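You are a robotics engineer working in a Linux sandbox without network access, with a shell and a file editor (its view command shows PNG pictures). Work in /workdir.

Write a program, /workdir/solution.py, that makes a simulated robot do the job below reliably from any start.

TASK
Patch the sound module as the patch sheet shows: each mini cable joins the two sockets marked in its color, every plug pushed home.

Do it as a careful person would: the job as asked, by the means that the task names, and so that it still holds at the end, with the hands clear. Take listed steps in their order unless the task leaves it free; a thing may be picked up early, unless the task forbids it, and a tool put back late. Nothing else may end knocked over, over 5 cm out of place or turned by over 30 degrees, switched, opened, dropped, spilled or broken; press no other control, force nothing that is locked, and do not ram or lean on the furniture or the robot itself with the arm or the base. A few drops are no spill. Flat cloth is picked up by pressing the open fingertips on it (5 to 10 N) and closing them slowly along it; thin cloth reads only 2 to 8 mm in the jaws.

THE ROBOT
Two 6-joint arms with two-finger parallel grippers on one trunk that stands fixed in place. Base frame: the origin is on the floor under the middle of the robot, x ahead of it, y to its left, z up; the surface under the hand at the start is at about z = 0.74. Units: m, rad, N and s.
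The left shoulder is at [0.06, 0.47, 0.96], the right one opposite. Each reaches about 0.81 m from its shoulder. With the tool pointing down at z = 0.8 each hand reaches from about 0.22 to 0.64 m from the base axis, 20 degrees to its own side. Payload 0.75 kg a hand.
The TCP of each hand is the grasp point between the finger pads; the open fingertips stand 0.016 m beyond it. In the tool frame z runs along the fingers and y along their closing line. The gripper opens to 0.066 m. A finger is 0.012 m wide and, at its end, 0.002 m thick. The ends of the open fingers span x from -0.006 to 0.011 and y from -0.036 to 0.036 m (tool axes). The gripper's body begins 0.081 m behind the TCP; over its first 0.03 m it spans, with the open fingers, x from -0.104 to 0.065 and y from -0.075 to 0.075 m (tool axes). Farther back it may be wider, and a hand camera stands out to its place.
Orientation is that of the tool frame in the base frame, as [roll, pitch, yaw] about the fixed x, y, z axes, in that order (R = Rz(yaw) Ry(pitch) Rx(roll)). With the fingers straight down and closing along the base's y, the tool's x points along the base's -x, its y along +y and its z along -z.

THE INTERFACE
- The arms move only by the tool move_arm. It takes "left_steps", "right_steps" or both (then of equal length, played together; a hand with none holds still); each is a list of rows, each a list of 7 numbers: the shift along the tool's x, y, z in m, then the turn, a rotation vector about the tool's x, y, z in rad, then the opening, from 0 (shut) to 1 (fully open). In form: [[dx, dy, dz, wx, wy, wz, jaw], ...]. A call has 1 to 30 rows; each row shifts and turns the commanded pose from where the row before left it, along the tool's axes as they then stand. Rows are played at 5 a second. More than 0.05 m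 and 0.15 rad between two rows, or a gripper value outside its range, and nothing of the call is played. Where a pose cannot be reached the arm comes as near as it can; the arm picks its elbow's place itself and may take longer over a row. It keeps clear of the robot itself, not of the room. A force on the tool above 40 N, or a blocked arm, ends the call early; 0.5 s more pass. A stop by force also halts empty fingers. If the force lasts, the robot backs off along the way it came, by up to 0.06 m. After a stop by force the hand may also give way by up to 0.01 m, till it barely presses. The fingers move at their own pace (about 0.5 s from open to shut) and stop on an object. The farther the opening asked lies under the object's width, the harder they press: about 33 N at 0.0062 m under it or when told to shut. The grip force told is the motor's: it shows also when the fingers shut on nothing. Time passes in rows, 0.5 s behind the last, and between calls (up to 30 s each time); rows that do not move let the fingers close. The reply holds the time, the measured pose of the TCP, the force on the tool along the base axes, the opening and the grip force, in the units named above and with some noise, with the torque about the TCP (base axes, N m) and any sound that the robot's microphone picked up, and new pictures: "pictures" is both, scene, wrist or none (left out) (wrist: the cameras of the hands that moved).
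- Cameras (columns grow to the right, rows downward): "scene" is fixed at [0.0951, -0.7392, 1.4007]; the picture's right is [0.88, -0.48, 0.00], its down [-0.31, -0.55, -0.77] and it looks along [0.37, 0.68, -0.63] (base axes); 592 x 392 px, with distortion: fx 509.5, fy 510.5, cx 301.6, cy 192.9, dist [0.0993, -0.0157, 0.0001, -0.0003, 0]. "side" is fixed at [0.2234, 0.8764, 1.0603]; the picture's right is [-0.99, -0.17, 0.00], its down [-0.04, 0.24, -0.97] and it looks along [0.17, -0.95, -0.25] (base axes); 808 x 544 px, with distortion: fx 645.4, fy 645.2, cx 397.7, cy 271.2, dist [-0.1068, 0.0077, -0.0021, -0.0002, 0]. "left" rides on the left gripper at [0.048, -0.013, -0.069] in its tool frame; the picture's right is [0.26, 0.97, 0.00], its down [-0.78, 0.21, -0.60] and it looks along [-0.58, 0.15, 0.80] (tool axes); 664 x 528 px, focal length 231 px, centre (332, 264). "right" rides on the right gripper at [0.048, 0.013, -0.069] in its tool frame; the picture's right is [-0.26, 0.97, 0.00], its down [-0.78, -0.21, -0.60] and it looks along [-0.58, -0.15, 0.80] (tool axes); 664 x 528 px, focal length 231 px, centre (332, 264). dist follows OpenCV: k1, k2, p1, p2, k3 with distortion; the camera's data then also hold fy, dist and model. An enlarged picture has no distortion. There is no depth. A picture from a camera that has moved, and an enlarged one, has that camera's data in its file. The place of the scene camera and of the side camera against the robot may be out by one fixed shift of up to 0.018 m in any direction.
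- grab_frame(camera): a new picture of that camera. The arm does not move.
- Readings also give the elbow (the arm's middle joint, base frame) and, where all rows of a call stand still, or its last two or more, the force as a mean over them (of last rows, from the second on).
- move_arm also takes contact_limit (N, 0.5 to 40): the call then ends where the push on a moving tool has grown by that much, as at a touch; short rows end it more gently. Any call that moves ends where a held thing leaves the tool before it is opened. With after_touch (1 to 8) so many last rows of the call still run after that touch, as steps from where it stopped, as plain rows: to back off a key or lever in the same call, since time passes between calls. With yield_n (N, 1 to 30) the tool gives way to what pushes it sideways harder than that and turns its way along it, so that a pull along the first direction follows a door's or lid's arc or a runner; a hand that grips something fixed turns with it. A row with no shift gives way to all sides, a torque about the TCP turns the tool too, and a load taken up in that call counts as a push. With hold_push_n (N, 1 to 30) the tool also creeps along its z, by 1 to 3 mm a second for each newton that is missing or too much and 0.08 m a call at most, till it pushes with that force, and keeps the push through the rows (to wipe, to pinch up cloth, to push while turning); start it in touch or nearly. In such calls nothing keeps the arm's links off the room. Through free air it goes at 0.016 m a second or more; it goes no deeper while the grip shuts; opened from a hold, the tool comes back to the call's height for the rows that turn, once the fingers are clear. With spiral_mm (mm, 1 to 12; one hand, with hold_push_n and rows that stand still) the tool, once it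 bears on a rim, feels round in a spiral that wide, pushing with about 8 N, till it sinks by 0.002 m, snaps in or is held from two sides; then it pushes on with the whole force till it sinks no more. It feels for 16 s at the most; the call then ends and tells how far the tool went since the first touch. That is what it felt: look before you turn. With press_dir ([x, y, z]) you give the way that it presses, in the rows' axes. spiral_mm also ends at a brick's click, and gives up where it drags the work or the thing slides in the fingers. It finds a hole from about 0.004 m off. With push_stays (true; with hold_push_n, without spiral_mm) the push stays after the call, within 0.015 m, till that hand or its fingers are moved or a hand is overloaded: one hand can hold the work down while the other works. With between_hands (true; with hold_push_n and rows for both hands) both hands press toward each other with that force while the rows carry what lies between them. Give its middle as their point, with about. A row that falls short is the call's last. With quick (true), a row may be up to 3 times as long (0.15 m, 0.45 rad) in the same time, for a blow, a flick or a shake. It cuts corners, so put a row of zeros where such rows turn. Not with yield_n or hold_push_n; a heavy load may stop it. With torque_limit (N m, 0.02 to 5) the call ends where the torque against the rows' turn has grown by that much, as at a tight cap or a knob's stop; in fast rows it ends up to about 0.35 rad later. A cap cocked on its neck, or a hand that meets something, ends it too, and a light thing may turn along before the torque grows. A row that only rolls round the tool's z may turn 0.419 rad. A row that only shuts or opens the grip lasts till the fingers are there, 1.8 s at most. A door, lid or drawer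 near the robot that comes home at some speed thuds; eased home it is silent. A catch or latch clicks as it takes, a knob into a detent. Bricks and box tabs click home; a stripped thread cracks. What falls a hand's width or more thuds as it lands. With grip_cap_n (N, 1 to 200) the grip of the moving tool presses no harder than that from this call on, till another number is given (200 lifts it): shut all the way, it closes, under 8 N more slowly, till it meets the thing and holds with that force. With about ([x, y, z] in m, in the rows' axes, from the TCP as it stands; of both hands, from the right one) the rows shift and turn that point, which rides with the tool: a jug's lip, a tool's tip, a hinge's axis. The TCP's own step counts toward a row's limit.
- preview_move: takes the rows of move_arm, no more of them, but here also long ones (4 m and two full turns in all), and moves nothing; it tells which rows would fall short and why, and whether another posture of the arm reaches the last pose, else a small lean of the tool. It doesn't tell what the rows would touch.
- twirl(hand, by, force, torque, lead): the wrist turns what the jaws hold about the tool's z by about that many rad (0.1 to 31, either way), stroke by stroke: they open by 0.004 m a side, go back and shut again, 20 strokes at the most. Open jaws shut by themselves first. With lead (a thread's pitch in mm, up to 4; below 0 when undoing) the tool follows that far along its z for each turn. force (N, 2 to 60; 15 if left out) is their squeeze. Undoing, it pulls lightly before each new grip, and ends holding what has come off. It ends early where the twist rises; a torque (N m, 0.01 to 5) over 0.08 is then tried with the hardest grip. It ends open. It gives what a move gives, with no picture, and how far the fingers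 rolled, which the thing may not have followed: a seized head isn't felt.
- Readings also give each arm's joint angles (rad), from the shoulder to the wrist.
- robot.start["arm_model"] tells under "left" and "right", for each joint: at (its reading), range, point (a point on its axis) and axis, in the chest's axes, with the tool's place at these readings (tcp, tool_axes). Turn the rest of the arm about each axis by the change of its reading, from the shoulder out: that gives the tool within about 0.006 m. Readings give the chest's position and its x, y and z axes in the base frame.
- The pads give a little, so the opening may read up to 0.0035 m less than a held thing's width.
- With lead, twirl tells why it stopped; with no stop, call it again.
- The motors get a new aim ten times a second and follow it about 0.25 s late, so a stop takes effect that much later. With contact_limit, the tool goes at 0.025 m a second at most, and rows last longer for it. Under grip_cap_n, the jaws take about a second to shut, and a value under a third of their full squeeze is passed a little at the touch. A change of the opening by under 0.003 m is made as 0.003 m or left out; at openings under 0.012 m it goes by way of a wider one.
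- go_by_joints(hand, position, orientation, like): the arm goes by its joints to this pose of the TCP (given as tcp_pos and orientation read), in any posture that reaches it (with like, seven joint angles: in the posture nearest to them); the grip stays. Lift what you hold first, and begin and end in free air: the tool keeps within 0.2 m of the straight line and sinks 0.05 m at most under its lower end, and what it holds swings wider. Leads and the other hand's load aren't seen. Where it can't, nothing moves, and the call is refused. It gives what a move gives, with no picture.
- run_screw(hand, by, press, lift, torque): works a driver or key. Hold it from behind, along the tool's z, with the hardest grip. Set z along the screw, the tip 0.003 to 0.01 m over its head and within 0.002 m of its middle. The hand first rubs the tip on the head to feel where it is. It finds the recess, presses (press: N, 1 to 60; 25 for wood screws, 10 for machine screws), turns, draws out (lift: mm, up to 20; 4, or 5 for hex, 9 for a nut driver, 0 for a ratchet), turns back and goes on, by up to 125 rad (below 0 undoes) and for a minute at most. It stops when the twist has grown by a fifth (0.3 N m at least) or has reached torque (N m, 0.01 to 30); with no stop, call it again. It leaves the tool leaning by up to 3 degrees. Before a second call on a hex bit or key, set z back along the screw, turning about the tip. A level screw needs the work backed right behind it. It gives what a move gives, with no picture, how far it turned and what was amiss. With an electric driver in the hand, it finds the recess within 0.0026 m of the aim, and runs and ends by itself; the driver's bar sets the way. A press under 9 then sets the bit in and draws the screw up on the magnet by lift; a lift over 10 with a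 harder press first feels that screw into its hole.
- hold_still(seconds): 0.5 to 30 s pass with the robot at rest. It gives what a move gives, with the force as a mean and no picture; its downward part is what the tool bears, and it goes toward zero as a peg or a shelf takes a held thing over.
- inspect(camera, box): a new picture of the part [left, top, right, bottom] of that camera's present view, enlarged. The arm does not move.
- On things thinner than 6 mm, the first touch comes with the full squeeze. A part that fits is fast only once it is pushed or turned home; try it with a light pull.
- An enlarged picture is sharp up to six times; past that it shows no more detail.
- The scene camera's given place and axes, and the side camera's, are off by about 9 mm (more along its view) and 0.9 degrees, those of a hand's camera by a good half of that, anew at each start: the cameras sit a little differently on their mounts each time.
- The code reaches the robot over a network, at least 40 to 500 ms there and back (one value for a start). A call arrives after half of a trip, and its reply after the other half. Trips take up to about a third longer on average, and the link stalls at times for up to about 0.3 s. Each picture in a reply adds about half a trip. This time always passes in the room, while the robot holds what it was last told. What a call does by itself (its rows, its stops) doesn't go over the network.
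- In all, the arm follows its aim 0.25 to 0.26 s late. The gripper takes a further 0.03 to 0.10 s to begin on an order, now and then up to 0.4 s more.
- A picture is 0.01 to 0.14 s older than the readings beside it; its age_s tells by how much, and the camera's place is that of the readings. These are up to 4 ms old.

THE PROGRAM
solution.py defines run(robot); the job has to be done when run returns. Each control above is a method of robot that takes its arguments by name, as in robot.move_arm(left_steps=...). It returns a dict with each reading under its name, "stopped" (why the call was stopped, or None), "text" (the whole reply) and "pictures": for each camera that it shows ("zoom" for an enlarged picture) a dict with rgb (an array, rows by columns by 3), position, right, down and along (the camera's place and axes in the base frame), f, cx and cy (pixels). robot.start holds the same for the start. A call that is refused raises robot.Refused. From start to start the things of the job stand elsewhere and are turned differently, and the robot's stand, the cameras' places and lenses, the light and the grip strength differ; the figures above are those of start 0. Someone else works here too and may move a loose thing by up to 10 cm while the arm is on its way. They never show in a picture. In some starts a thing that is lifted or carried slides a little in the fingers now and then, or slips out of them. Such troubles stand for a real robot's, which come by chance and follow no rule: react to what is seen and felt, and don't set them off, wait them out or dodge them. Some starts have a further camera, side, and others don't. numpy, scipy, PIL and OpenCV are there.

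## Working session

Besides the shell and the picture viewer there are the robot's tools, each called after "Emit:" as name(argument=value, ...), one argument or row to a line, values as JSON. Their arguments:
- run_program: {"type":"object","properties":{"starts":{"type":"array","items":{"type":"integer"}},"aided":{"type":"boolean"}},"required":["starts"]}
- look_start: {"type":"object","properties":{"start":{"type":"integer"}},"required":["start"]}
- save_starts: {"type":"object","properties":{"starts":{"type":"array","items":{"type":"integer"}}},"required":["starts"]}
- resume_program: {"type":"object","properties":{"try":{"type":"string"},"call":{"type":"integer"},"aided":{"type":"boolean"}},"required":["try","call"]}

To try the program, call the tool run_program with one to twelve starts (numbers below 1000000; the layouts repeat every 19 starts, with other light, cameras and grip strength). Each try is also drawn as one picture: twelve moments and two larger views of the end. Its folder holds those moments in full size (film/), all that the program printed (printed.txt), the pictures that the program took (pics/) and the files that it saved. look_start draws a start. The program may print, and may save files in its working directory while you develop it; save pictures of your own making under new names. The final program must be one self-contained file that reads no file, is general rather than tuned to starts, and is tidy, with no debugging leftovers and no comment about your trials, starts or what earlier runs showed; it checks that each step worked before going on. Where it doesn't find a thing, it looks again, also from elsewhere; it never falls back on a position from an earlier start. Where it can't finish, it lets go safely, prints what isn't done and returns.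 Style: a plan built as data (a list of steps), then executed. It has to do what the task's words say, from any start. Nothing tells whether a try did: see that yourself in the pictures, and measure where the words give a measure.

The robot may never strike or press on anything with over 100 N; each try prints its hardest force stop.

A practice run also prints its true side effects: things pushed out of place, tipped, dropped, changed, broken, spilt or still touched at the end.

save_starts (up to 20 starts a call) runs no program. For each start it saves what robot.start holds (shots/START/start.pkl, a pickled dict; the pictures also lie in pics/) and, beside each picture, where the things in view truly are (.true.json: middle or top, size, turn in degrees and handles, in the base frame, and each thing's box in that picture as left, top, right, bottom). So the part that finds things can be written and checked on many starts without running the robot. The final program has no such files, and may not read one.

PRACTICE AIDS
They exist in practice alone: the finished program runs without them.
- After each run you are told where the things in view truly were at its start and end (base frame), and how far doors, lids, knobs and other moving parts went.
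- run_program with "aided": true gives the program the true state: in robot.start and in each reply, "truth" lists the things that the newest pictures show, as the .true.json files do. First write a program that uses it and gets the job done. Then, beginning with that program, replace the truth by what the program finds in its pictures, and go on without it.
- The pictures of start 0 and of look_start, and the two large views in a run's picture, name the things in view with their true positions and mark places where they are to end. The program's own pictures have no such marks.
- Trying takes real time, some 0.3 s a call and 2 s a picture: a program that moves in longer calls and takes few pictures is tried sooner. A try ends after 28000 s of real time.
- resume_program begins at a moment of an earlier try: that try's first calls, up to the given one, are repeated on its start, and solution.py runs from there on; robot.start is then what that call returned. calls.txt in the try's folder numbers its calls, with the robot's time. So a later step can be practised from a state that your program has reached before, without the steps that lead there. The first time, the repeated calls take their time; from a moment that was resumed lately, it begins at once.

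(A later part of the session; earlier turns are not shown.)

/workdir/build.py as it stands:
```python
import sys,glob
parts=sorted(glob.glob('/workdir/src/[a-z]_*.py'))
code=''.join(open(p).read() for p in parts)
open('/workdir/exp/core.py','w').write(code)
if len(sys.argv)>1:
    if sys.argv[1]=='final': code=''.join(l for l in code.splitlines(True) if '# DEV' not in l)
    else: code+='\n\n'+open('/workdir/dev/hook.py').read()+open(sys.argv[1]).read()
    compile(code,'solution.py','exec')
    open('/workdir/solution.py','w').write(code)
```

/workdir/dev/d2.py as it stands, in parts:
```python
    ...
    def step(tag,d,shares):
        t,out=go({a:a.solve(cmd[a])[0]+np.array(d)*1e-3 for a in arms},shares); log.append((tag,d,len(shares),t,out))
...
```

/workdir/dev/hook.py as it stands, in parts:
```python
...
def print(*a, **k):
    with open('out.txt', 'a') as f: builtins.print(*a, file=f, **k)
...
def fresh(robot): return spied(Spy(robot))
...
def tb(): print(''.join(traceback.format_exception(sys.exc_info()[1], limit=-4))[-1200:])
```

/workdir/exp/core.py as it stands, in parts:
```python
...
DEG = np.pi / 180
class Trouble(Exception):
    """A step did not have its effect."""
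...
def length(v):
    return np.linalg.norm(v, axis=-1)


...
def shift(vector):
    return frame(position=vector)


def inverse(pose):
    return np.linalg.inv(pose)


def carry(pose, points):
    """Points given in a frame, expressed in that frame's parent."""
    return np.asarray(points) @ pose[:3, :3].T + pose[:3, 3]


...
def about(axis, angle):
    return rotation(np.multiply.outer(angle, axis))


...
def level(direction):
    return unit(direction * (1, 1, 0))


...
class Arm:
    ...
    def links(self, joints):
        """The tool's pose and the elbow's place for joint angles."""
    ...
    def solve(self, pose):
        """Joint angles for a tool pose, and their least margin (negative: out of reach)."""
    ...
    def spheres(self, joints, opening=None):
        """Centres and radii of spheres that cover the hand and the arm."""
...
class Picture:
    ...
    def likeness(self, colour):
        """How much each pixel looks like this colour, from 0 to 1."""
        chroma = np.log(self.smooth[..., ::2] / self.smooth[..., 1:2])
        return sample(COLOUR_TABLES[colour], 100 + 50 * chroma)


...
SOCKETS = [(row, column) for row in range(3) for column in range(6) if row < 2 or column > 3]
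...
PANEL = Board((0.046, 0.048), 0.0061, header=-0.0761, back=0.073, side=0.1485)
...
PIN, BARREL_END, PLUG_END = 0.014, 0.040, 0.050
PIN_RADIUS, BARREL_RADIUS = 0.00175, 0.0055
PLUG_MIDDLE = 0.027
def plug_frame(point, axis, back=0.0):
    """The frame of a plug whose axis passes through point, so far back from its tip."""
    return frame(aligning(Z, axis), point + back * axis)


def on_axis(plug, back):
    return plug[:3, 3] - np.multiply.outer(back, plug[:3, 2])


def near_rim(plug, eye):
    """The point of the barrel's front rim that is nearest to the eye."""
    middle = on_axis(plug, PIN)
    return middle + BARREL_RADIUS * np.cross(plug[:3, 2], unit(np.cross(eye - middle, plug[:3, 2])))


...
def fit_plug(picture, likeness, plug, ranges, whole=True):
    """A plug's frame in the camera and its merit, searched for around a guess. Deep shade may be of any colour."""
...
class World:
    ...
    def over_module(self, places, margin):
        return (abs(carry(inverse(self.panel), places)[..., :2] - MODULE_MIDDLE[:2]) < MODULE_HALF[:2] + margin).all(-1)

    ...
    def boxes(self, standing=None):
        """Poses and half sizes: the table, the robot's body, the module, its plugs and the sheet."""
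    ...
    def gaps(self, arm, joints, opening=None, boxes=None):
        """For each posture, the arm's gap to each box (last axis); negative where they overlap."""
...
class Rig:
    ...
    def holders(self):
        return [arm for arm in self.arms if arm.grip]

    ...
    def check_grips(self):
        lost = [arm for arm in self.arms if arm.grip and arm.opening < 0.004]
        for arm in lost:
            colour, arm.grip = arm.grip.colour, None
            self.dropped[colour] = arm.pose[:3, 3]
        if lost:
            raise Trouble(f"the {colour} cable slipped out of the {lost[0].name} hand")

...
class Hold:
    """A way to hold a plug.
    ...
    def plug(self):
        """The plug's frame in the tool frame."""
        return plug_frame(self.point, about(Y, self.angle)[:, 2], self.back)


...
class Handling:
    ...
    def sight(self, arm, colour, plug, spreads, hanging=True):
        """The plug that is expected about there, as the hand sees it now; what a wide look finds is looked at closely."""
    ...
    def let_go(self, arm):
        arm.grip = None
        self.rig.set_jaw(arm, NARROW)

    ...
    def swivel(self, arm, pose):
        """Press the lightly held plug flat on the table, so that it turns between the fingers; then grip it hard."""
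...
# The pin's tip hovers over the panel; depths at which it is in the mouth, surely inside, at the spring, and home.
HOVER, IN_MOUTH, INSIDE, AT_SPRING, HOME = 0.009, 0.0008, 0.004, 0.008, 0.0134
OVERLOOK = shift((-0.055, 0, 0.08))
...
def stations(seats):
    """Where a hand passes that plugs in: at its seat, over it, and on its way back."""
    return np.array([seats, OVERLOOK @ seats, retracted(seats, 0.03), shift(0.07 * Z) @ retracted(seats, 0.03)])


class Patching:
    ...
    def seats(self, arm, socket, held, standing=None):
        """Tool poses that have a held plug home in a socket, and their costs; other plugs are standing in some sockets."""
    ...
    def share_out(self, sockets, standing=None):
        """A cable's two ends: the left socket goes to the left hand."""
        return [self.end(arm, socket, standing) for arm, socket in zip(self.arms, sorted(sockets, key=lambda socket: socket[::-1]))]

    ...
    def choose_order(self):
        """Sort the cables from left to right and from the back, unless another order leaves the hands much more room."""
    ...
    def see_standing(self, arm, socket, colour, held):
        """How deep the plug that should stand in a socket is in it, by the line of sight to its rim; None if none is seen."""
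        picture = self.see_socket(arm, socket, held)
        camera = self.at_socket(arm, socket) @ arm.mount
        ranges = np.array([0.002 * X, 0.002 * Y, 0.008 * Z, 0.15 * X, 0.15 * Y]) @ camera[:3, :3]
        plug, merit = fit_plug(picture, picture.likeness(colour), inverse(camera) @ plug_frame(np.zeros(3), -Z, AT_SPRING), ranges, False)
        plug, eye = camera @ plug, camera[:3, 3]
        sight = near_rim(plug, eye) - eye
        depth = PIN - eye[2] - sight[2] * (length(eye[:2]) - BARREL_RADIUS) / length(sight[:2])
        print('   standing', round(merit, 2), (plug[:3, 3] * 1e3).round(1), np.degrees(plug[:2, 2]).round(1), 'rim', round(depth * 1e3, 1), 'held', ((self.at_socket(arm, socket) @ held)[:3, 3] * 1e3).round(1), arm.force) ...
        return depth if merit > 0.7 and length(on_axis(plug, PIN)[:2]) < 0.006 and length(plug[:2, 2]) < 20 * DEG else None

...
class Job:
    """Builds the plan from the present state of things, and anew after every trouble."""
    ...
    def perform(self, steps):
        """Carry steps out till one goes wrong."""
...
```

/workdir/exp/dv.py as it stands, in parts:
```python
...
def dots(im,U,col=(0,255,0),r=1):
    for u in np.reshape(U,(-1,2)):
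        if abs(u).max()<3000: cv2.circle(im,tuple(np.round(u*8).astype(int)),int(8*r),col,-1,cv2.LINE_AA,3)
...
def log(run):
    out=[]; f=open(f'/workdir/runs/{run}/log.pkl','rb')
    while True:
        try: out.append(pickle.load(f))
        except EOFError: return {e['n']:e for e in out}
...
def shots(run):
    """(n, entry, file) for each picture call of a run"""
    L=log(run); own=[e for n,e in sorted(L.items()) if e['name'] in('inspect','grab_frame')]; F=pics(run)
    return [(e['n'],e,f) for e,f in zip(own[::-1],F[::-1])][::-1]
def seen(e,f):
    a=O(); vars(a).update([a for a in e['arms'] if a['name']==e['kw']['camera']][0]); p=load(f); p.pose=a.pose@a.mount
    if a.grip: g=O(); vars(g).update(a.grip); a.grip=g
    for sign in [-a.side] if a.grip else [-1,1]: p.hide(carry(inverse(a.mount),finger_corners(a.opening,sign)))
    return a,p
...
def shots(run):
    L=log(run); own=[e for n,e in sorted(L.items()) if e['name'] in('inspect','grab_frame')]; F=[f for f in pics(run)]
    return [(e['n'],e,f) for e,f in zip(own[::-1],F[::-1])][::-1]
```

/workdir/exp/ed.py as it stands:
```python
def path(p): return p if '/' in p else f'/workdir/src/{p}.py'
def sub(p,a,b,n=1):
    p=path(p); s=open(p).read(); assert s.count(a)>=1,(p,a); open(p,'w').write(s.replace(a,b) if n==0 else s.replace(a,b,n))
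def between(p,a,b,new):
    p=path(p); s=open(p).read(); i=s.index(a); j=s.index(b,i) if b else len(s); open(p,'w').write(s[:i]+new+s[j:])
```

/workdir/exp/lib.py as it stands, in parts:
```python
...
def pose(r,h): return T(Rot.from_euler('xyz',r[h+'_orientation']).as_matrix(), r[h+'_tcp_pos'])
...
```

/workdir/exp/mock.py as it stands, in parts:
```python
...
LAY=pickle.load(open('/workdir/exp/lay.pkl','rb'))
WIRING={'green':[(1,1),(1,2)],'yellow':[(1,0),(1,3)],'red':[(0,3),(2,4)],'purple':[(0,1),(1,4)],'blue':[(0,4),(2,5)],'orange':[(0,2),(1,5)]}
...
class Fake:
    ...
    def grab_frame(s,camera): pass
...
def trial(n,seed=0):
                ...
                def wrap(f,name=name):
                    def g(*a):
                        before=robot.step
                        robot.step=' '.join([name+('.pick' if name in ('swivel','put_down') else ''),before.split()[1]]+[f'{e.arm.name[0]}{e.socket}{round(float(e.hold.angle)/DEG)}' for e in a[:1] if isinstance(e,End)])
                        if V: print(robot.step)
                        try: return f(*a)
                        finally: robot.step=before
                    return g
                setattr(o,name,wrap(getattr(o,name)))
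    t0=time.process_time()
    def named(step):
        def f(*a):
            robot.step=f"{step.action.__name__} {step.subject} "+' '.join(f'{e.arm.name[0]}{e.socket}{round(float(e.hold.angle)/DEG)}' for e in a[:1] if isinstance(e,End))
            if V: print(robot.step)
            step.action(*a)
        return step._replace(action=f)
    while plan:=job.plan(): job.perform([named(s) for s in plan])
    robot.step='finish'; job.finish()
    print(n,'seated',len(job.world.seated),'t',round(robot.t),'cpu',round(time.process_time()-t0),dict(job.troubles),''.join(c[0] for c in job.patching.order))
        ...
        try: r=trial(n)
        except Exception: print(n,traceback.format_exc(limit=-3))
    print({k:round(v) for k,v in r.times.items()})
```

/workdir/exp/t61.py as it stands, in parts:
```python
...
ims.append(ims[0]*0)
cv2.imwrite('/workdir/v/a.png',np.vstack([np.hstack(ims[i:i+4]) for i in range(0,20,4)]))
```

```bash
cd /workdir/exp && sed -i "s/before.split()\[1\]\]/(before+' -').split()[1]]/; s/traceback.format_exc(limit=-3))/traceback.format_exc(limit=-1)[-300:])/" mock.py && cat > mall.sh <<'E'
#!/bin/bash
cd /workdir/exp
python3 mock.py 0 1 2 3 4 5 6 7 8 9 "$@" > /tmp/m1.txt 2>&1 & python3 mock.py 10 11 12 13 14 15 16 17 18 "$@" > /tmp/m2.txt 2>&1; wait
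cat /tmp/m1.txt /tmp/m2.txt | cut -c1-${W:-400} | sed -E "s/np.float64//g; s/'//g" | head -${N:-70}
E
chmod +x mall.sh && ./mall.sh -b
```

```text
0 seated 12 t 590 cpu 12 {} gyrpbo
     {table: (-0.005, swivel.pick green, (left, [play, straight, swivel], 0, 2, [-0.19, 0.83, 1.61, -1.18, 0.94, -0.89])), -need: (-0.311, hover green l(1, 1)48, (right, [play, route, hover], 6, 10, [0.66, 0.39, 1.53, 0.37, 0.81, -0.07]))}
1 seated 12 t 588 cpu 11 {} gypbro
     {table: (-0.004, swivel.pick blue, (right, [play, straight, swivel], 0, 2, [0.18, 0.78, 1.72, 0.33, 1.45, 0.26])), -need: (-0.306, hover blue r(2, 5)48, (right, [play, route, hover], 14, 17, [0.39, 0.1, 2.38, 1.68, 0.62, -2.21])), plugs: (-0.008, enter red r(2, 4)48, (right, [nudge, peck, enter], 6, 10, [0.31, 0.64, 1.85, 1.33, 0.98, -2.24]))}
2 seated 12 t 575 cpu 12 {} gyrpbo
     {table: (-0.004, swivel.pick yellow, (left, [play, straight, swivel], 0, 2, [0.14, 0.79, 1.71, -0.29, 1.46, -0.23])), -need: (-0.312, hover green l(1, 1)48, (right, [play, route, hover], 6, 9, [0.78, 0.39, 1.57, 0.41, 0.74, -0.2]))}
3 seated 12 t 586 cpu 12 {} gyrpbo
     {table: (-0.004, swivel.pick orange, (right, [play, straight, swivel], 0, 2, [0.06, 0.88, 1.5, 0.25, 1.59, 0.22])), -need: (-0.317, hover green r(1, 2)48, (right, [play, route, hover], 6, 12, [0.91, 0.5, 1.42, -0.55, 0.46, 0.66]))}
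4 seated 12 t 578 cpu 11 {} gyrpbo
     {table: (-0.005, swivel.pick green, (left, [play, straight, swivel], 0, 2, [-0.1, 0.89, 1.46, -0.79, 1.32, -0.72])), -need: (-0.311, hover green l(1, 1)48, (right, [play, route, hover], 6, 10, [0.76, 0.37, 1.54, 0.32, 0.79, -0.06]))}
5 seated 12 t 592 cpu 12 {} gyrpbo
     {table: (-0.005, swivel.pick green, (left, [play, straight, swivel], 0, 2, [-0.0, 0.91, 1.43, -0.73, 1.38, -0.68])), -need: (-0.317, hover orange r(1, 5)48, (right, [play, route, hover], 7, 12, [0.95, 0.43, 1.62, -0.87, 0.59, 1.18]))}
6 seated 12 t 575 cpu 12 {} gyrpbo
     {table: (-0.004, swivel.pick yellow, (left, [play, straight, swivel], 0, 2, [-0.66, 0.75, 1.8, 1.03, 1.06, 0.68])), -need: (-0.314, hover green l(1, 1)48, (right, [play, route, hover], 5, 10, [0.66, 0.35, 1.52, 0.28, 0.73, -0.13]))}
7 seated 12 t 576 cpu 12 {} gyrpbo
     {table: (-0.003, swivel.pick green, (left, [play, straight, swivel], 0, 2, [-0.03, 0.7, 1.94, -0.82, 1.16, -0.48])), -need: (-0.314, hover orange r(1, 5)48, (right, [play, route, hover], 5, 10, [0.93, 0.39, 1.62, -0.85, 0.57, 1.14]))}
8 seated 12 t 580 cpu 12 {} gypbro
     {table: (-0.005, swivel.pick red, (right, [play, straight, swivel], 0, 2, [0.12, 0.87, 1.52, 0.09, 1.6, 0.09])), -need: (-0.309, hover red r(2, 4)48, (right, [play, route, hover], 10, 21, [0.72, 0.07, 2.01, 0.36, 0.74, -0.7])), plugs: (-0.005, enter red r(2, 4)48, (right, [nudge, peck, enter], 9, 10, [0.32, 0.61, 1.87, 1.35, 0.9, -2.24]))}
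9 seated 12 t 602 cpu 12 {} gbyrpo
     {table: (-0.004, swivel.pick blue, (right, [play, straight, swivel], 0, 2, [0.59, 0.79, 1.72, 0.97, 1.12, 0.7])), sheet: (0.007, pick_up green , (left, [set_jaw, pick, pick_up], 0, 1, [-0.35, 0.5, 2.01, 0.03, 0.56, -0.24])), -need: (-0.317, hover purple l(0, 1)48, (right, [play, route, hover], 11, 21, [1.08, 0.15, 1.87, -0.05, 0.52, 0.62])), plugs: (-0.00
{find_module: 3, read_sheet: 3, find_cables: 4, pick_up: 72, swivel.pick: 67, lift: 69, take_hanging: 87, spread: 34, hover: 85, enter: 102, push_home: 75, finish: 3}
10 seated 12 t 586 cpu 12 {} gyrpbo
     {table: (-0.005, swivel.pick blue, (right, [play, straight, swivel], 0, 2, [0.65, 0.92, 1.4, 0.64, 1.46, 0.62])), -need: (-0.307, hover blue r(2, 5)48, (right, [play, route, hover], 6, 10, [1.08, 0.39, 1.75, -1.27, 0.59, 1.65]))}
11 seated 12 t 554 cpu 12 {} gyrpbo
     {-need: (-0.307, hover red r(2, 4)48, (right, [play, route, hover], 8, 10, [1.1, 0.29, 2.06, -1.45, 0.56, 1.96]))}
12 seated 12 t 587 cpu 12 {} gyrpbo
     {margin: (-0.042, push_home blue l(0, 4)55, (left, [press, drive, push_home], 2, 7, [-1.12, 1.21, 0.74, 1.03, 0.41, -1.28])), table: (-0.006, swivel.pick red, (right, [play, straight, swivel], 0, 2, [-0.2, 0.87, 1.52, 1.07, 1.03, 0.91])), -need: (-0.32, hover purple l(0, 1)48, (right, [play, route, hover], 6, 11, [0.54, 0.27, 1.69, 0.38, 0.77, -0.37]))}
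13 seated 12 t 583 cpu 12 {} gyrpbo
     {table: (-0.005, swivel.pick red, (right, [play, straight, swivel], 0, 2, [0.22, 0.89, 1.46, 0.71, 1.39, 0.65])), -need: (-0.314, hover green l(1, 1)48, (right, [play, route, hover], 6, 10, [0.71, 0.48, 1.37, 0.33, 0.79, -0.11]))}
14 seated 12 t 594 cpu 12 {} gyrpbo
     {table: (-0.006, swivel.pick green, (left, [play, straight, swivel], 0, 2, [-0.29, 0.92, 1.4, -1.02, 1.09, -0.96])), -need: (-0.318, hover green r(1, 2)48, (right, [play, route, hover], 5, 10, [1.0, 0.38, 1.61, -0.83, 0.62, 0.81]))}
15 seated 12 t 584 cpu 12 {} gyrpbo
     {table: (-0.005, swivel.pick green, (left, [play, straight, swivel], 0, 2, [-0.15, 0.89, 1.47, -0.66, 1.41, -0.61])), -need: (-0.308, hover green l(1, 1)48, (right, [play, route, hover], 6, 10, [0.86, 0.31, 1.63, 0.27, 0.74, 0.14]))}
16 seated 12 t 583 cpu 12 {} gyrpbo
     {table: (-0.005, swivel.pick blue, (right, [play, straight, swivel], 0, 2, [0.16, 0.85, 1.57, 0.99, 1.11, 0.82])), -need: (-0.311, hover yellow l(1, 0)48, (right, [play, route, hover], 6, 10, [0.74, 0.46, 1.4, 0.32, 0.81, -0.05]))}
17 seated 12 t 580 cpu 12 {} gyrpbo
     {table: (-0.004, swivel.pick orange, (right, [play, straight, swivel], 0, 2, [0.06, 0.88, 1.5, 0.25, 1.59, 0.22])), -need: (-0.304, hover orange r(1, 5)48, (right, [play, route, hover], 6, 11, [1.13, 0.3, 1.8, -1.15, 0.57, 1.5]))}
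18 seated 12 t 590 cpu 12 {} gyrpbo
     {table: (-0.005, swivel.pick purple, (left, [play, straight, swivel], 0, 2, [-0.15, 0.89, 1.48, -0.82, 1.29, -0.74])), -need: (-0.315, hover yellow l(1, 0)48, (right, [play, route, hover], 6, 10, [0.64, 0.43, 1.44, 0.37, 0.84, -0.18]))}
{find_module: 2, read_sheet: 2, find_cables: 4, pick_up: 72, swivel.pick: 69, lift: 79, take_hanging: 86, spread: 34, hover: 63, enter: 102, push_home: 75, finish: 3}
```

```bash
cd /workdir/exp && cat > t62.py <<'E'
import sys; sys.argv=['mock.py','-b']+sys.argv[1:]
import mock; from mock import *
import cv2
rec=[]
old=Fake.band_step
def bs(s):
    old(s)
    if s.band is not None and s.step.split()[1]==sys.argv[3] and s.step.split()[0] in('spread','hover'):
        rec.append((s.step,s.band.copy(),[a.spheres(a.joints) for a in s.arms],s.needs[s.step][-1],[a.links(a.joints)[0] for a in s.arms]))
Fake.band_step=bs
trial(int(sys.argv[2]))
for k,(st,B,S,need,P) in enumerate(rec):
    if k%2==0: print(k,st,need,round(length(B[0]-B[-1])*1e3),P[0][:3,3].round(2),P[1][:3,3].round(2),P[0][:3,2].round(2),P[1][:3,2].round(2))
ims=[]
for k in np.linspace(0,len(rec)-1,12).astype(int) if len(sys.argv)<5 else map(int,sys.argv[4].split(',')):
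    st,B,S,need,P=rec[k]; row=[]
    for f in (lambda p:(150-p[1]*600,300-(p[2]-.78)*450),lambda p:(150-p[1]*600,300-(p[0]-.1)*600)):
        im=np.full((300,300,3),255,np.uint8)
        for (C,R),col in zip(S,((255,0,0),(0,0,255))):
            for c,r in zip(C,R): cv2.circle(im,tuple(map(int,f(c))),int(r*550),col,1)
        cv2.polylines(im,[np.array([f(p) for p in B],np.int32)],False,(0,160,0),2); cv2.putText(im,f'{k} {need}',(4,16),0,.6,(0,0,0),1); row.append(im)
    ims.append(np.vstack(row))
while len(ims)%6: ims.append(ims[0]*0)
cv2.imwrite('/workdir/v/a.png',np.vstack([np.hstack(ims[i:i+6]) for i in range(0,len(ims),6)]))
E
python3 t62.py 0 green | cut -c1-170 | tail -n +3
```

```text
0 spread green 252 225 [0.42 0.03 1.31] [ 0.37 -0.02  1.07] [ 0.49 -0.85 -0.18] [ 0.83  0.34 -0.45]
2 spread green 244 218 [0.42 0.03 1.3 ] [ 0.38 -0.02  1.06] [ 0.5  -0.84 -0.2 ] [ 0.82  0.33 -0.46]
4 spread green 235 210 [0.42 0.03 1.28] [ 0.38 -0.03  1.06] [ 0.51 -0.83 -0.23] [ 0.81  0.33 -0.49]
6 spread green 222 196 [0.42 0.03 1.26] [ 0.38 -0.04  1.06] [ 0.53 -0.8  -0.28] [ 0.78  0.33 -0.53]
8 spread green 208 181 [0.42 0.04 1.24] [ 0.39 -0.05  1.06] [ 0.55 -0.77 -0.33] [ 0.75  0.33 -0.57]
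10 spread green 197 168 [0.42 0.05 1.21] [ 0.39 -0.06  1.06] [ 0.56 -0.73 -0.39] [ 0.72  0.34 -0.6 ]
12 spread green 193 159 [0.41 0.06 1.18] [ 0.39 -0.07  1.06] [ 0.58 -0.68 -0.45] [ 0.68  0.36 -0.63]
14 spread green 196 159 [0.41 0.07 1.16] [ 0.39 -0.08  1.07] [ 0.59 -0.64 -0.49] [ 0.65  0.39 -0.65]
16 spread green 205 167 [0.4  0.08 1.13] [ 0.39 -0.09  1.07] [ 0.61 -0.59 -0.53] [ 0.62  0.42 -0.66]
18 spread green 218 180 [0.4  0.09 1.11] [ 0.39 -0.1   1.08] [ 0.62 -0.56 -0.55] [ 0.6   0.45 -0.66]
20 spread green 229 192 [0.39 0.1  1.1 ] [ 0.39 -0.1   1.08] [ 0.62 -0.54 -0.57] [ 0.59  0.47 -0.66]
22 spread green 234 199 [0.39 0.1  1.09] [ 0.39 -0.1   1.09] [ 0.62 -0.53 -0.58] [ 0.58  0.48 -0.66]
24 hover green l(1, 1)48 234 200 [0.39 0.11 1.09] [ 0.39 -0.1   1.09] [ 0.63 -0.52 -0.58] [ 0.58  0.49 -0.66]
26 hover green l(1, 1)48 253 195 [0.39 0.1  1.06] [ 0.4  -0.1   1.06] [ 0.64 -0.46 -0.62] [ 0.53  0.46 -0.71]
28 hover green l(1, 1)48 298 189 [0.4  0.09 0.99] [ 0.43 -0.1   1.  ] [ 0.68 -0.31 -0.66] [ 0.37  0.44 -0.82]
30 hover green l(1, 1)48 311 186 [0.4  0.08 0.93] [ 0.45 -0.1   0.95] [ 0.74 -0.22 -0.63] [ 0.18  0.47 -0.86]
32 hover green l(1, 1)48 304 185 [0.4  0.07 0.9 ] [ 0.46 -0.1   0.92] [ 0.78 -0.21 -0.58] [ 0.07  0.53 -0.85]
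34 hover green r(1, 2)48 223 196 [0.43 0.08 0.9 ] [ 0.46 -0.1   0.91] [ 0.79 -0.21 -0.58] [ 0.06  0.53 -0.84]
36 hover green r(1, 2)48 211 185 [0.43 0.1  0.93] [ 0.47 -0.09  0.91] [ 0.8  -0.15 -0.58] [ 0.06  0.52 -0.85]
38 hover green r(1, 2)48 190 165 [0.43 0.14 0.98] [ 0.47 -0.07  0.91] [ 0.79 -0.06 -0.62] [ 0.06  0.48 -0.87]
40 hover green r(1, 2)48 164 137 [0.41 0.19 1.02] [ 0.47 -0.03  0.9 ] [ 0.69  0.01 -0.72] [ 0.08  0.44 -0.9 ]
42 hover green r(1, 2)48 143 113 [0.36 0.22 1.06] [ 0.47 -0.01  0.89] [ 0.55 -0.05 -0.84] [ 0.11  0.39 -0.91]
44 hover green r(1, 2)48 131 99 [0.32 0.23 1.09] [0.47 0.01 0.89] [ 0.43 -0.14 -0.89] [ 0.14  0.36 -0.92]
46 hover green r(1, 2)48 125 93 [0.3  0.24 1.1 ] [0.47 0.02 0.89] [ 0.38 -0.2  -0.9 ] [ 0.15  0.35 -0.92]
48 hover green r(1, 2)48 123 92 [0.3  0.24 1.1 ] [0.47 0.02 0.89] [ 0.37 -0.2  -0.91] [ 0.16  0.34 -0.93]
50 hover green r(1, 2)48 115 89 [0.3  0.24 1.1 ] [0.46 0.01 0.88] [ 0.37 -0.2  -0.91] [ 0.24  0.27 -0.93]
52 hover green r(1, 2)48 115 90 [0.3  0.24 1.1 ] [0.46 0.   0.87] [ 0.37 -0.2  -0.91] [ 0.41  0.17 -0.9 ]
54 hover green r(1, 2)48 124 94 [0.3  0.24 1.1 ] [0.44 0.   0.88] [ 0.37 -0.2  -0.91] [ 0.59  0.14 -0.79]
56 hover green r(1, 2)48 141 102 [0.3  0.24 1.1 ] [0.42 0.02 0.88] [ 0.37 -0.2  -0.91] [ 0.69  0.21 -0.69]
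58 hover green r(1, 2)48 149 107 [0.3  0.24 1.1 ] [0.41 0.02 0.89] [ 0.37 -0.2  -0.91] [ 0.71  0.26 -0.66]
```

View /workdir/v/a.png

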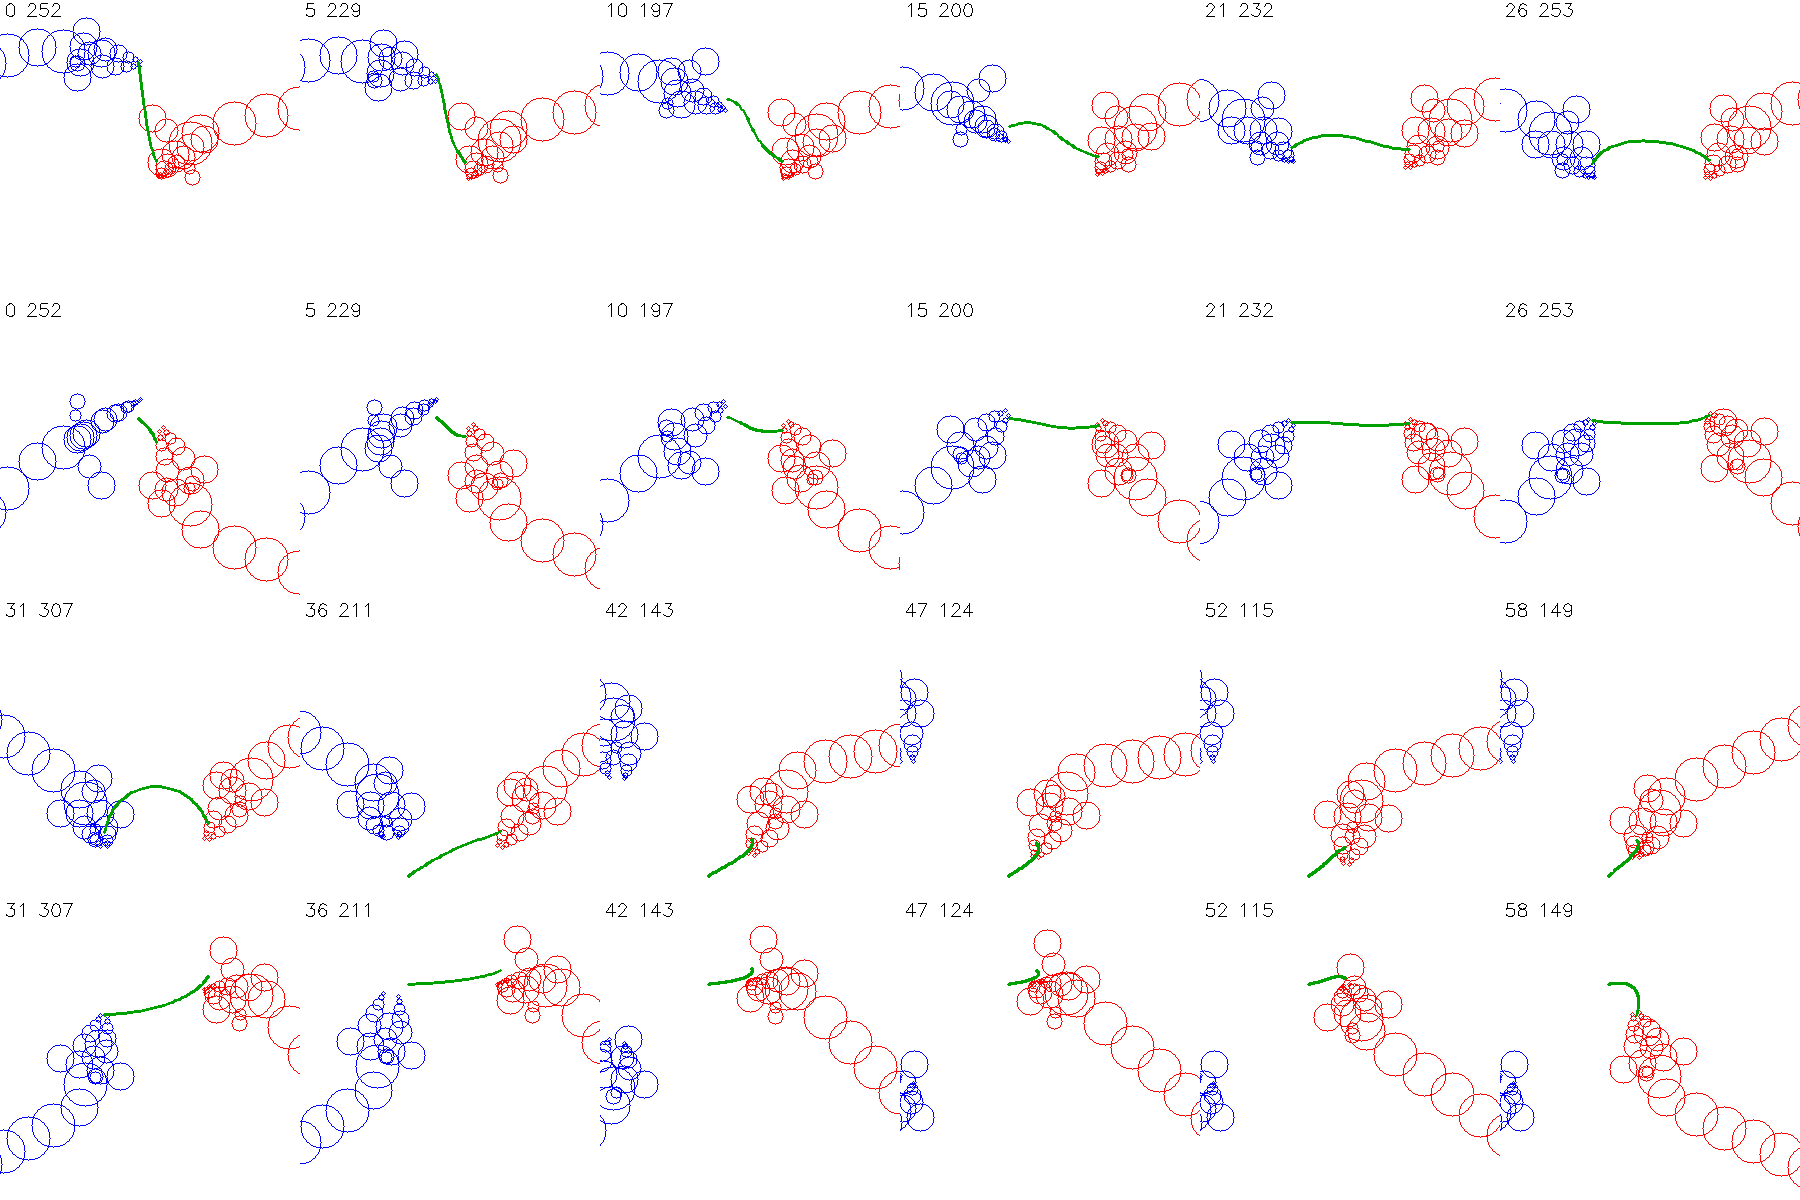

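```bash
cd /workdir/exp && cat > t63.py <<'E'
import sys; sys.argv=['mock.py']
from mock import *
for n in range(19):
    r=Fake(n); J=Job(r); J.world.panel=LAY[n]['panel']; J.world.sheet=LAY[n]['sheet']; J.world.wiring=WIRING
    P=J.patching; P.choose_order()
    for order in {P.order,('green','yellow','red','purple','blue','orange')}:
        st=[]; out=[]
        for c in order:
            for e in P.share_out(WIRING[c],st):
                if e.cost>3.5:
                    poses,costs=P.seats(e.arm,e.socket,e.hold.plug(),st); k=costs.argmin(); q,m=e.arm.solve(stations(poses[k]))
                    g=J.world.gaps(e.arm,q,0.02,J.world.boxes(st)).min(0)
                    out.append(f"{c[0]}{e.arm.name[0]} {e.cost:.1f} h{-110+5*k} m{m.min():.2f} deck{g[1]*1e3:.0f} plug{g[6:-1].min(initial=.1)*1e3:.0f}")
            st+=WIRING[c]
        if out: print(n,LAY[n]['panel'][:2,3].round(2),''.join(c[0] for c in order),'*'*(order==P.order),' | '.join(out))
E
python3 t63.py
```

```text
1 [ 0.38 -0.11] gypbro * rr 5.3 h95 m0.56 deck179 plug-2 | ol 4.0 h-15 m0.25 deck28 plug3
1 [ 0.38 -0.11] gyrpbo  bl 8.1 h-80 m0.12 deck90 plug-3 | ol 4.0 h-15 m0.25 deck28 plug3
8 [ 0.4 -0.1] gypbro * rr 5.0 h90 m0.57 deck183 plug-2
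8 [ 0.4 -0.1] gyrpbo  bl 6.1 h-30 m-0.01 deck55 plug-2
9 [0.32 0.1 ] gyrpbo  rl 5.4 h-85 m0.09 deck36 plug1 | pl 4.5 h-80 m0.16 deck31 plug5 | bl 9.2 h-90 m0.12 deck41 plug-3 | ol 7.5 h-90 m0.24 deck41 plug-3
9 [0.32 0.1 ] gbyrpo * yr 3.9 h105 m0.35 deck90 plug9 | rl 5.4 h-85 m0.09 deck36 plug1 | rr 4.4 h90 m0.24 deck124 plug-1 | pl 4.5 h-80 m0.16 deck31 plug5 | pr 5.6 h90 m0.16 deck81 plug-2 | ol 7.5 h-90 m0.24 deck41 plug-3
12 [ 0.5 -0.1] gyrpbo * bl 6.2 h-40 m-0.04 deck117 plug-2
14 [ 0.49 -0.04] gyrpbo * bl 4.2 h-25 m0.11 deck125 plug1
18 [ 0.47 -0.05] gyrpbo * bl 3.9 h-25 m0.11 deck107 plug3
```

```bash
cd /workdir/exp && cat > t64.py <<'E'
from dv import *
import core
core.print=lambda *a,**k:None
rows=[]
for s in range(12,24):
    run=f'029_start{s}'; L=log(run); S=shots(run); free={}
    for n,e,f in S:
        if e['name']!='inspect' or n+1 not in L: continue
        a,p=seen(e,f); nx=L[n+1]
        if not a.grip or a.name not in nx['panel_seen'] or a.pose[2,3]>0.85: continue
        ps=nx['panel_seen'][a.name]
        if abs(ps-e['panel_seen'][a.name]).max()==0: continue
        g=[x for x in nx['arms'] if x['name']==a.name][0]['grip']
        if not g: continue
        tip=carry(inverse(ps)@a.pose,g['plug'][:3,3]); k=length(PANEL.dots[:,:2]-tip[:2]).argmin()
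        tool=inverse(ps@shift(PANEL.dots[k]))@a.pose
        if tip[2]>0.003: free[a.name]=g['plug']; continue
        if a.name not in free or length(tip[:2]-PANEL.dots[k,:2])>.006: continue
        pre=(tool@free[a.name])[:3,3]
        camera=tool@a.mount
        ranges=np.array([0.002*X,0.002*Y,0.008*Z,0.15*X,0.15*Y])@camera[:3,:3]
        plug,merit=fit_plug(p,p.likeness(a.grip.colour),inverse(camera)@plug_frame(np.zeros(3),-Z,AT_SPRING),ranges,False)
        plug,eye=camera@plug,camera[:3,3]; sight=near_rim(plug,eye)-eye
        depth=PIN-eye[2]-sight[2]*(length(eye[:2])-BARREL_RADIUS)/length(sight[:2])
        seated=SOCKETS[k] in nx['world']['seated'] or 'snap' in L[n-1]['text']
        rows.append((s,n,a.grip.colour,-pre[2]*1e3,depth*1e3,merit,length(on_axis(plug,PIN)[:2])*1e3,length(plug[:2,2])/DEG,seated))
pickle.dump(rows,open('standing.pkl','wb'))
R=np.array([r[3:] for r in rows],float)
for name,m in (('panel',R[:,0]<.8),('mouth',(R[:,0]>.8)&(R[:,0]<5)),('in',(R[:,0]>5)&(R[:,5]==0)),('seated',R[:,5]>0)):
    print(name,m.sum(),*[f"{w} {np.percentile(v[m],[0,5,50,95,100]).round(2)}" for w,v in (('rim',R[:,1]),('rim-pre',R[:,1]-R[:,0]),('merit',R[:,2]),('off',R[:,3]),('tilt',R[:,4]))],sep='\n   ')
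for r in rows:
    if r[5]<.8 or r[6]>4 or (abs(r[3]-r[4])>2.5 and not r[8]) or (r[8] and abs(r[4]-14)>.6): print(r[:3],np.round(r[3:],2))
E
python3 t64.py | head -70
```

```text
panel
   14
   rim [-4.55 -3.22 -0.5   7.25  9.81]
   rim-pre [-2.25 -1.74  0.64 10.53 16.47]
   merit [0.42 0.57 0.81 1.11 1.17]
   off [0.5  0.93 3.46 4.91 5.35]
   tilt [1.02 1.28 3.44 6.59 7.34]
mouth
   89
   rim [-2.23 -0.7   3.18  4.11  4.6 ]
   rim-pre [-4.81 -2.71 -0.35  0.4   0.68]
   merit [0.78 0.88 1.06 1.27 1.33]
   off [0.09 0.21 0.82 2.27 3.44]
   tilt [ 0.5   0.83  3.06  9.05 12.81]
in
   112
   rim [ 1.1   6.03  7.55  9.1  14.57]
   rim-pre [-3.92 -2.04 -0.27  0.17  1.67]
   merit [0.79 0.9  1.04 1.21 1.26]
   off [0.04 0.11 0.54 1.36 3.66]
   tilt [0.33 0.79 2.3  5.68 7.79]Traceback (most recent call last):
  File "/workdir/exp/t64.py", line 30, in <module>
    print(name,m.sum(),*[f"{w} {np.percentile(v[m],[0,5,50,95,100]).round(2)}" for w,v in (('rim',R[:,1]),('rim-pre',R[:,1]-R[:,0]),('merit',R[:,2]),('off',R[:,3]),('tilt',R[:,4]))],sep='\n   ')
                                ~~~~~~~~~~~~~^^^^^^^^^^^^^^^^^^^^^^
    return _quantile_unchecked(
        a, q, axis, out, overwrite_input, method, keepdims, weights)
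    return _ureduce(a,
                    func=_quantile_ureduce_func,
    ...<5 lines>...
                    overwrite_input=overwrite_input,
                    method=method)
    r = func(a, **kwargs)
    result = _quantile(arr,
                       quantiles=q,
    ...<2 lines>...
                       out=out,
                       weights=wgt)
    slices_having_nans = np.isnan(arr[-1, ...])
                                  ~~~^^^^^^^^^
IndexError: index -1 is out of bounds for axis 0 with size 0
```

```bash
cd /workdir/exp && sed -i "s/        if not g: continue/        g=g or vars(a.grip)/" t64.py && python3 t64.py 2>&1 | tail -n +19 | head -50
```

```text
   merit [0.61 0.87 1.04 1.21 1.26]
   off [0.04 0.12 0.54 1.33 3.66]
   tilt [0.33 0.84 2.3  5.67 7.79]
seated
   52
   rim [13.26 13.83 14.27 14.54 14.8 ]
   rim-pre [-7.55 -5.16 -1.31  0.01  0.03]
   merit [0.68 0.76 0.91 1.03 1.1 ]
   off [0.12 0.18 0.66 2.02 2.21]
   tilt [0.28 0.88 3.05 6.86 7.53]
(12, 112, 'green') [ 0.4  -0.31  0.92  4.62  1.42  0.  ]
(12, 116, 'green') [-1.06 -0.7   0.42  1.5   6.19  0.  ]
(12, 237, 'green') [ 1.49 -1.65  0.9   1.22  7.93  0.  ]
(12, 253, 'green') [ 2.05 -1.5   0.86  1.07  7.25  0.  ]
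(12, 255, 'green') [2.87 0.19 0.92 1.21 5.9  0.  ]
(12, 495, 'yellow') [12.27  9.22  1.    0.43  4.38  0.  ]
(13, 296, 'green') [-2.82 -2.25  0.72  5.35  3.51  0.  ]
(13, 418, 'green') [-2.64 -1.36  0.78  4.48  2.31  0.  ]
(13, 424, 'green') [-2.75 -2.5   0.85  4.68  3.19  0.  ]
(13, 460, 'green') [17.06 14.55  0.95  0.41  6.35  0.  ]
(14, 137, 'green') [16.49 14.26  0.78  1.11  3.31  1.  ]
(15, 143, 'green') [-6.66  9.81  0.8   0.5   5.11  0.  ]
(16, 255, 'yellow') [17.64 13.26  0.95  0.64  1.24  1.  ]
(17, 145, 'green') [4.82 2.09 1.03 2.27 4.   0.  ]
(20, 143, 'green') [15.29 14.71  0.75  1.64  6.83  1.  ]
(21, 85, 'green') [-1.47  5.86  0.65  1.16  4.32  0.  ]
(21, 111, 'green') [0.67 3.68 0.74 3.94 4.34 0.  ]
(21, 143, 'green') [6.71 8.14 0.79 0.09 1.41 0.  ]
(21, 217, 'green') [0.79 3.44 0.74 4.24 7.34 0.  ]
(21, 253, 'green') [ 3.24 -1.58  0.78  2.85  7.2   0.  ]
(21, 255, 'green') [5.02 1.1  0.8  3.66 1.4  0.  ]
(21, 271, 'green') [5.11 1.32 0.79 2.68 1.94 0.  ]
(21, 273, 'green') [17.51  9.15  0.61  1.25  4.5   0.  ]
(21, 280, 'green') [12.43  9.14  0.84  0.51  1.8   0.  ]
(21, 282, 'green') [21.02 14.14  0.68  0.14  1.31  1.  ]
(21, 529, 'yellow') [18.92 13.85  0.75  0.73  1.43  1.  ]
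(23, 399, 'red') [17.35 14.42  0.78  0.69  1.83  1.  ]
(23, 591, 'purple') [ 1.39 -2.23  0.9   0.7   5.46  0.  ]
(23, 611, 'purple') [16.25 14.8   0.82  0.35  3.14  1.  ]
(23, 753, 'blue') [ 2.05 -0.64  0.99  0.45  9.74  0.  ]
```

```bash
cd /workdir && cat > /tmp/e3.py <<'E'
import sys; sys.path.insert(0,'/workdir/exp')
from ed import *
sub('j_socket','0.008, 0.0134','0.008, 0.0125'); sub('j_socket','merit > 0.7 and','merit > 0.65 and')
p='/workdir/exp/mock.py'
sub(p,"    t0=time.process_time()\n","""    if '-f' in sys.argv:
        done=set(); H=job.handling; P=job.patching
        def once(k): return k not in done and not done.add(k)
        plug_in=P.plug_in; let_go=H.let_go; swivel=H.swivel; cs=list(WIRING); cs=cs[n%6:]+cs[:n%6]
        def my_plug_in(c):
            half=bool(set(WIRING[c])&job.world.seated); arm=job.rig.holders()[0]
            if c==cs[0] and half and once(c):
                at=arm.pose[:3,3]*(1,1,0)+(-.03,0,0); at[2]=.79 if job.world.over_module(at,0) else .745
                lying[c]=[plug_frame(at,about(Z,rng.uniform(0,6.3))[:,0],PLUG_MIDDLE)]; arm.opening=0; job.rig.check_grips()
            if c==cs[1] and half and once(c): arm.grip.plug=Hold(72*DEG,.03,.004).plug(); raise Trouble('fault bad last')
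            if c==cs[2] and once(c): job.troubles[c]+=3; raise Trouble('fault restart')
            return plug_in(c)
        my_plug_in.__name__='plug_in'; P.plug_in=my_plug_in
        def my_let_go(arm):
            if not arm.grip.socket and arm.pose[2,3]<.8:
                p=arm.pose@arm.grip.plug; lying[arm.grip.colour]=[plug_frame(on_axis(p,.03)*(1,1,0)+.745*Z,level(p[:3,2]),.03)]
            let_go(arm)
        H.let_go=my_let_go
        def my_swivel(arm,pose):
            swivel(arm,pose)
            if arm.grip.colour==cs[3] and once(cs[3]): arm.grip.plug=Hold(75*DEG,.03,.004).plug()
        H.swivel=my_swivel
    t0=time.process_time()
""")
E
python3 /tmp/e3.py && python3 build.py && W=330 N=130 exp/mall.sh -f | grep -v -E "fault|slipped" | sed -E 's/\[-?[0-9][^]]*\]//g; s/table: \(-0.00[0-9], swivel[^)]*\)\),?//'
```

```text
0 seated 12 t 777 cpu 11 {green: 1, yellow: 1, red: 4} gyrpbo
     { module: (-0.001, pick_last green , (right, [set_jaw, pick, pick_last], 0, 1, ))}
1 seated 12 t 771 cpu 12 {yellow: 1, purple: 4, red: 1} gypbro
     { deck: (0.002, swivel.pick yellow, (right, [play, route, swivel], 20, 23, )), module: (-0.012, pick_last red , (left, [play, straight, draw
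    ! red: there is no clear way for the hands
    ! red: there is no clear way for the hands
    ! red: there is no clear way for the hands
2 seated 12 t 783 cpu 13 {red: 4, purple: 1, blue: 4} gyrpbo
     { deck: (0.006, swivel.pick red, (left, [play, route, swivel], 16, 17, )), module: (-0.004, pick_last purple , (right, [play, straight, 
3 seated 12 t 765 cpu 11 {purple: 1, blue: 1, orange: 4} gyrpbo
     { module: (-0.001, pick_last purple , (right, [set_jaw, pick, pick_last], 0, 1, ))}
4 seated 12 t 753 cpu 11 {green: 4, blue: 1, orange: 1} gyrpbo
     { deck: (0.005, swivel.pick blue, (left, [play, route, swivel], 27, 28, )), module: (-0.001, pick_last blue , (left, [set_jaw, pick, pick_la
5 seated 12 t 761 cpu 12 {green: 1, yellow: 4, orange: 1} gyrpbo
     {table: (-0.013, swivel.pick blue, (right, [play, straight, swivel], 0, 3, )), module: (-0.001, pick_last orange , (left, [set_jaw, pick, pick_last], 0, 1, )), plugs: (-0.0, pick_last orange , (left, [play, straight, pi
6 seated 12 t 763 cpu 12 {green: 1, yellow: 1, red: 4} gyrpbo
     { deck: (-0.005, put_down.pick yellow, (right, [play, route, put_down], 20, 21, )), module: (-0.001, pick_last green , (right, [set_jaw, pick, 
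7 seated 12 t 785 cpu 12 {yellow: 1, red: 1, purple: 4} gyrpbo
     { module: (-0.001, pick_last yellow , (left, [set_jaw, pick, pick_last], 0, 1, ))}
8 seated 12 t 764 cpu 12 {purple: 1, blue: 4, red: 1} gypbro
     { module: (-0.004, pick_last red , (left, [play, straight, come_over], 2, 3, )), plugs: (-0.002, enter red r(2, 4)48, (right, [nudge, peck, 
    ! blue: the left hand cannot reach a free place on the table
    ! blue: the left hand cannot reach a free place on the table
    ! blue: the left hand cannot reach a free place on the table
    ! blue: the left hand cannot reach a free place on the table
    ! blue: the left hand cannot reach a free place on the table
    ! blue: the left hand cannot reach a free place on the table
    ! blue: the left hand cannot reach a free place on the table
    ! blue: the left hand cannot reach a free place on the table
    ! blue: the left hand cannot reach a free place on the table
    ! blue: the left hand cannot reach a free place on the table
    ! blue: the left hand cannot reach a free place on the table
    ! Not done: the blue cable is not patched.
9 seated 11 t 778 cpu 14 {blue: 12, purple: 1, orange: 4} gbyrpo
     {margin: (-0.094, g blue , (right, [play, straight, withdraw], 3, 4, )),  module: (-0.001, pick_last purple , (right, [set_jaw, pick, pick
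{find_module: 3, read_sheet: 3, find_cables: 4, pick_up: 83, swivel.pick: 98, lift: 88, take_hanging: 124, spread: 50, hover: 68, enter: 93, push_home: 69, plug_in: 9, g: 50, pick_last: 15, put_down.pick: 18, finish: 3}
10 seated 12 t 762 cpu 12 {green: 4, blue: 1, orange: 1} gyrpbo
     {}
11 seated 12 t 747 cpu 12 {green: 1, yellow: 4, orange: 1} gyrpbo
     { module: (-0.007, pick_last green , (right, [play, straight, draw_forward], 2, 3, ))}
12 seated 12 t 781 cpu 11 {green: 1, yellow: 1, red: 4} gyrpbo
     {margin: (-0.045, push_home blue l(0, 4)55, (left, [press, drive, push_home], 6, 7, )), arms: (0.017, spread purple, (right, [play, route, spread], 1, 25, )), table: (-0.006, swivel.pick yellow, (right, [play, straig
    ! purple: there is no clear way for the hands
13 seated 12 t 783 cpu 12 {yellow: 1, red: 1, purple: 5} gyrpbo
     { deck: (-0.007, swivel.pick yellow, (left, [play, route, swivel], 13, 14, )), module: (-0.001, pick_last yellow , (left, [set_jaw, pick, pick
14 seated 12 t 786 cpu 12 {red: 1, purple: 1, blue: 4} gyrpbo
     {arms: (0.011, spread orange, (right, [play, route, spread], 1, 21, )),  module: (-0.002, pick_last red , (left, [set_jaw, pick, pick_last
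15 seated 12 t 767 cpu 13 {purple: 1, blue: 1, orange: 4} gyrpbo
     { module: (-0.001, pick_last purple , (right, [set_jaw, pick, pick_last], 0, 1, ))}
16 seated 12 t 793 cpu 12 {green: 4, blue: 1, orange: 1} gyrpbo
     {arms: (0.019, spread yellow, (right, [play, route, spread], 1, 21, )),  deck: (0.008, swivel.pick blue, (left, [play, route, swivel], 1
17 seated 12 t 773 cpu 13 {green: 1, yellow: 4, orange: 1} gyrpbo
     { deck: (0.003, swivel.pick orange, (left, [play, route, swivel], 26, 27, )), module: (-0.001, pick_last orange , (left, [set_jaw, pick, pic
18 seated 12 t 790 cpu 12 {green: 1, yellow: 1, red: 4} gyrpbo
     { deck: (-0.006, swivel.pick yellow, (right, [play, route, swivel], 7, 9, )), module: (-0.001, pick_last green , (right, [set_jaw, pick, 
{find_module: 2, read_sheet: 2, find_cables: 4, pick_up: 83, swivel.pick: 102, lift: 97, take_hanging: 119, spread: 45, hover: 79, enter: 102, push_home: 76, plug_in: 9, pick_last: 35, put_down.pick: 32, finish: 3}
```

```bash
cd /workdir && cat > dev/d4.py <<'E'
LIMIT = 270
def run(robot):
    job = fresh(robot)
    try:
        while (plan := job.plan()) and job.troubles.total() < 4:
            plan = [s for s in plan if s.subject in ('survey', 'green', 'red')]
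            if not plan: break
            job.perform(plan)
        job.rig.robot.grab_frame(camera='scene')
        print('end', time.strftime("%H:%M:%S"), job.rig.robot.t, job.world.seated)
    except Exception: tb()
E
python3 build.py dev/d4.py && rm -rf src_030 && cp -r src src_030
```

```text
(no output)
```

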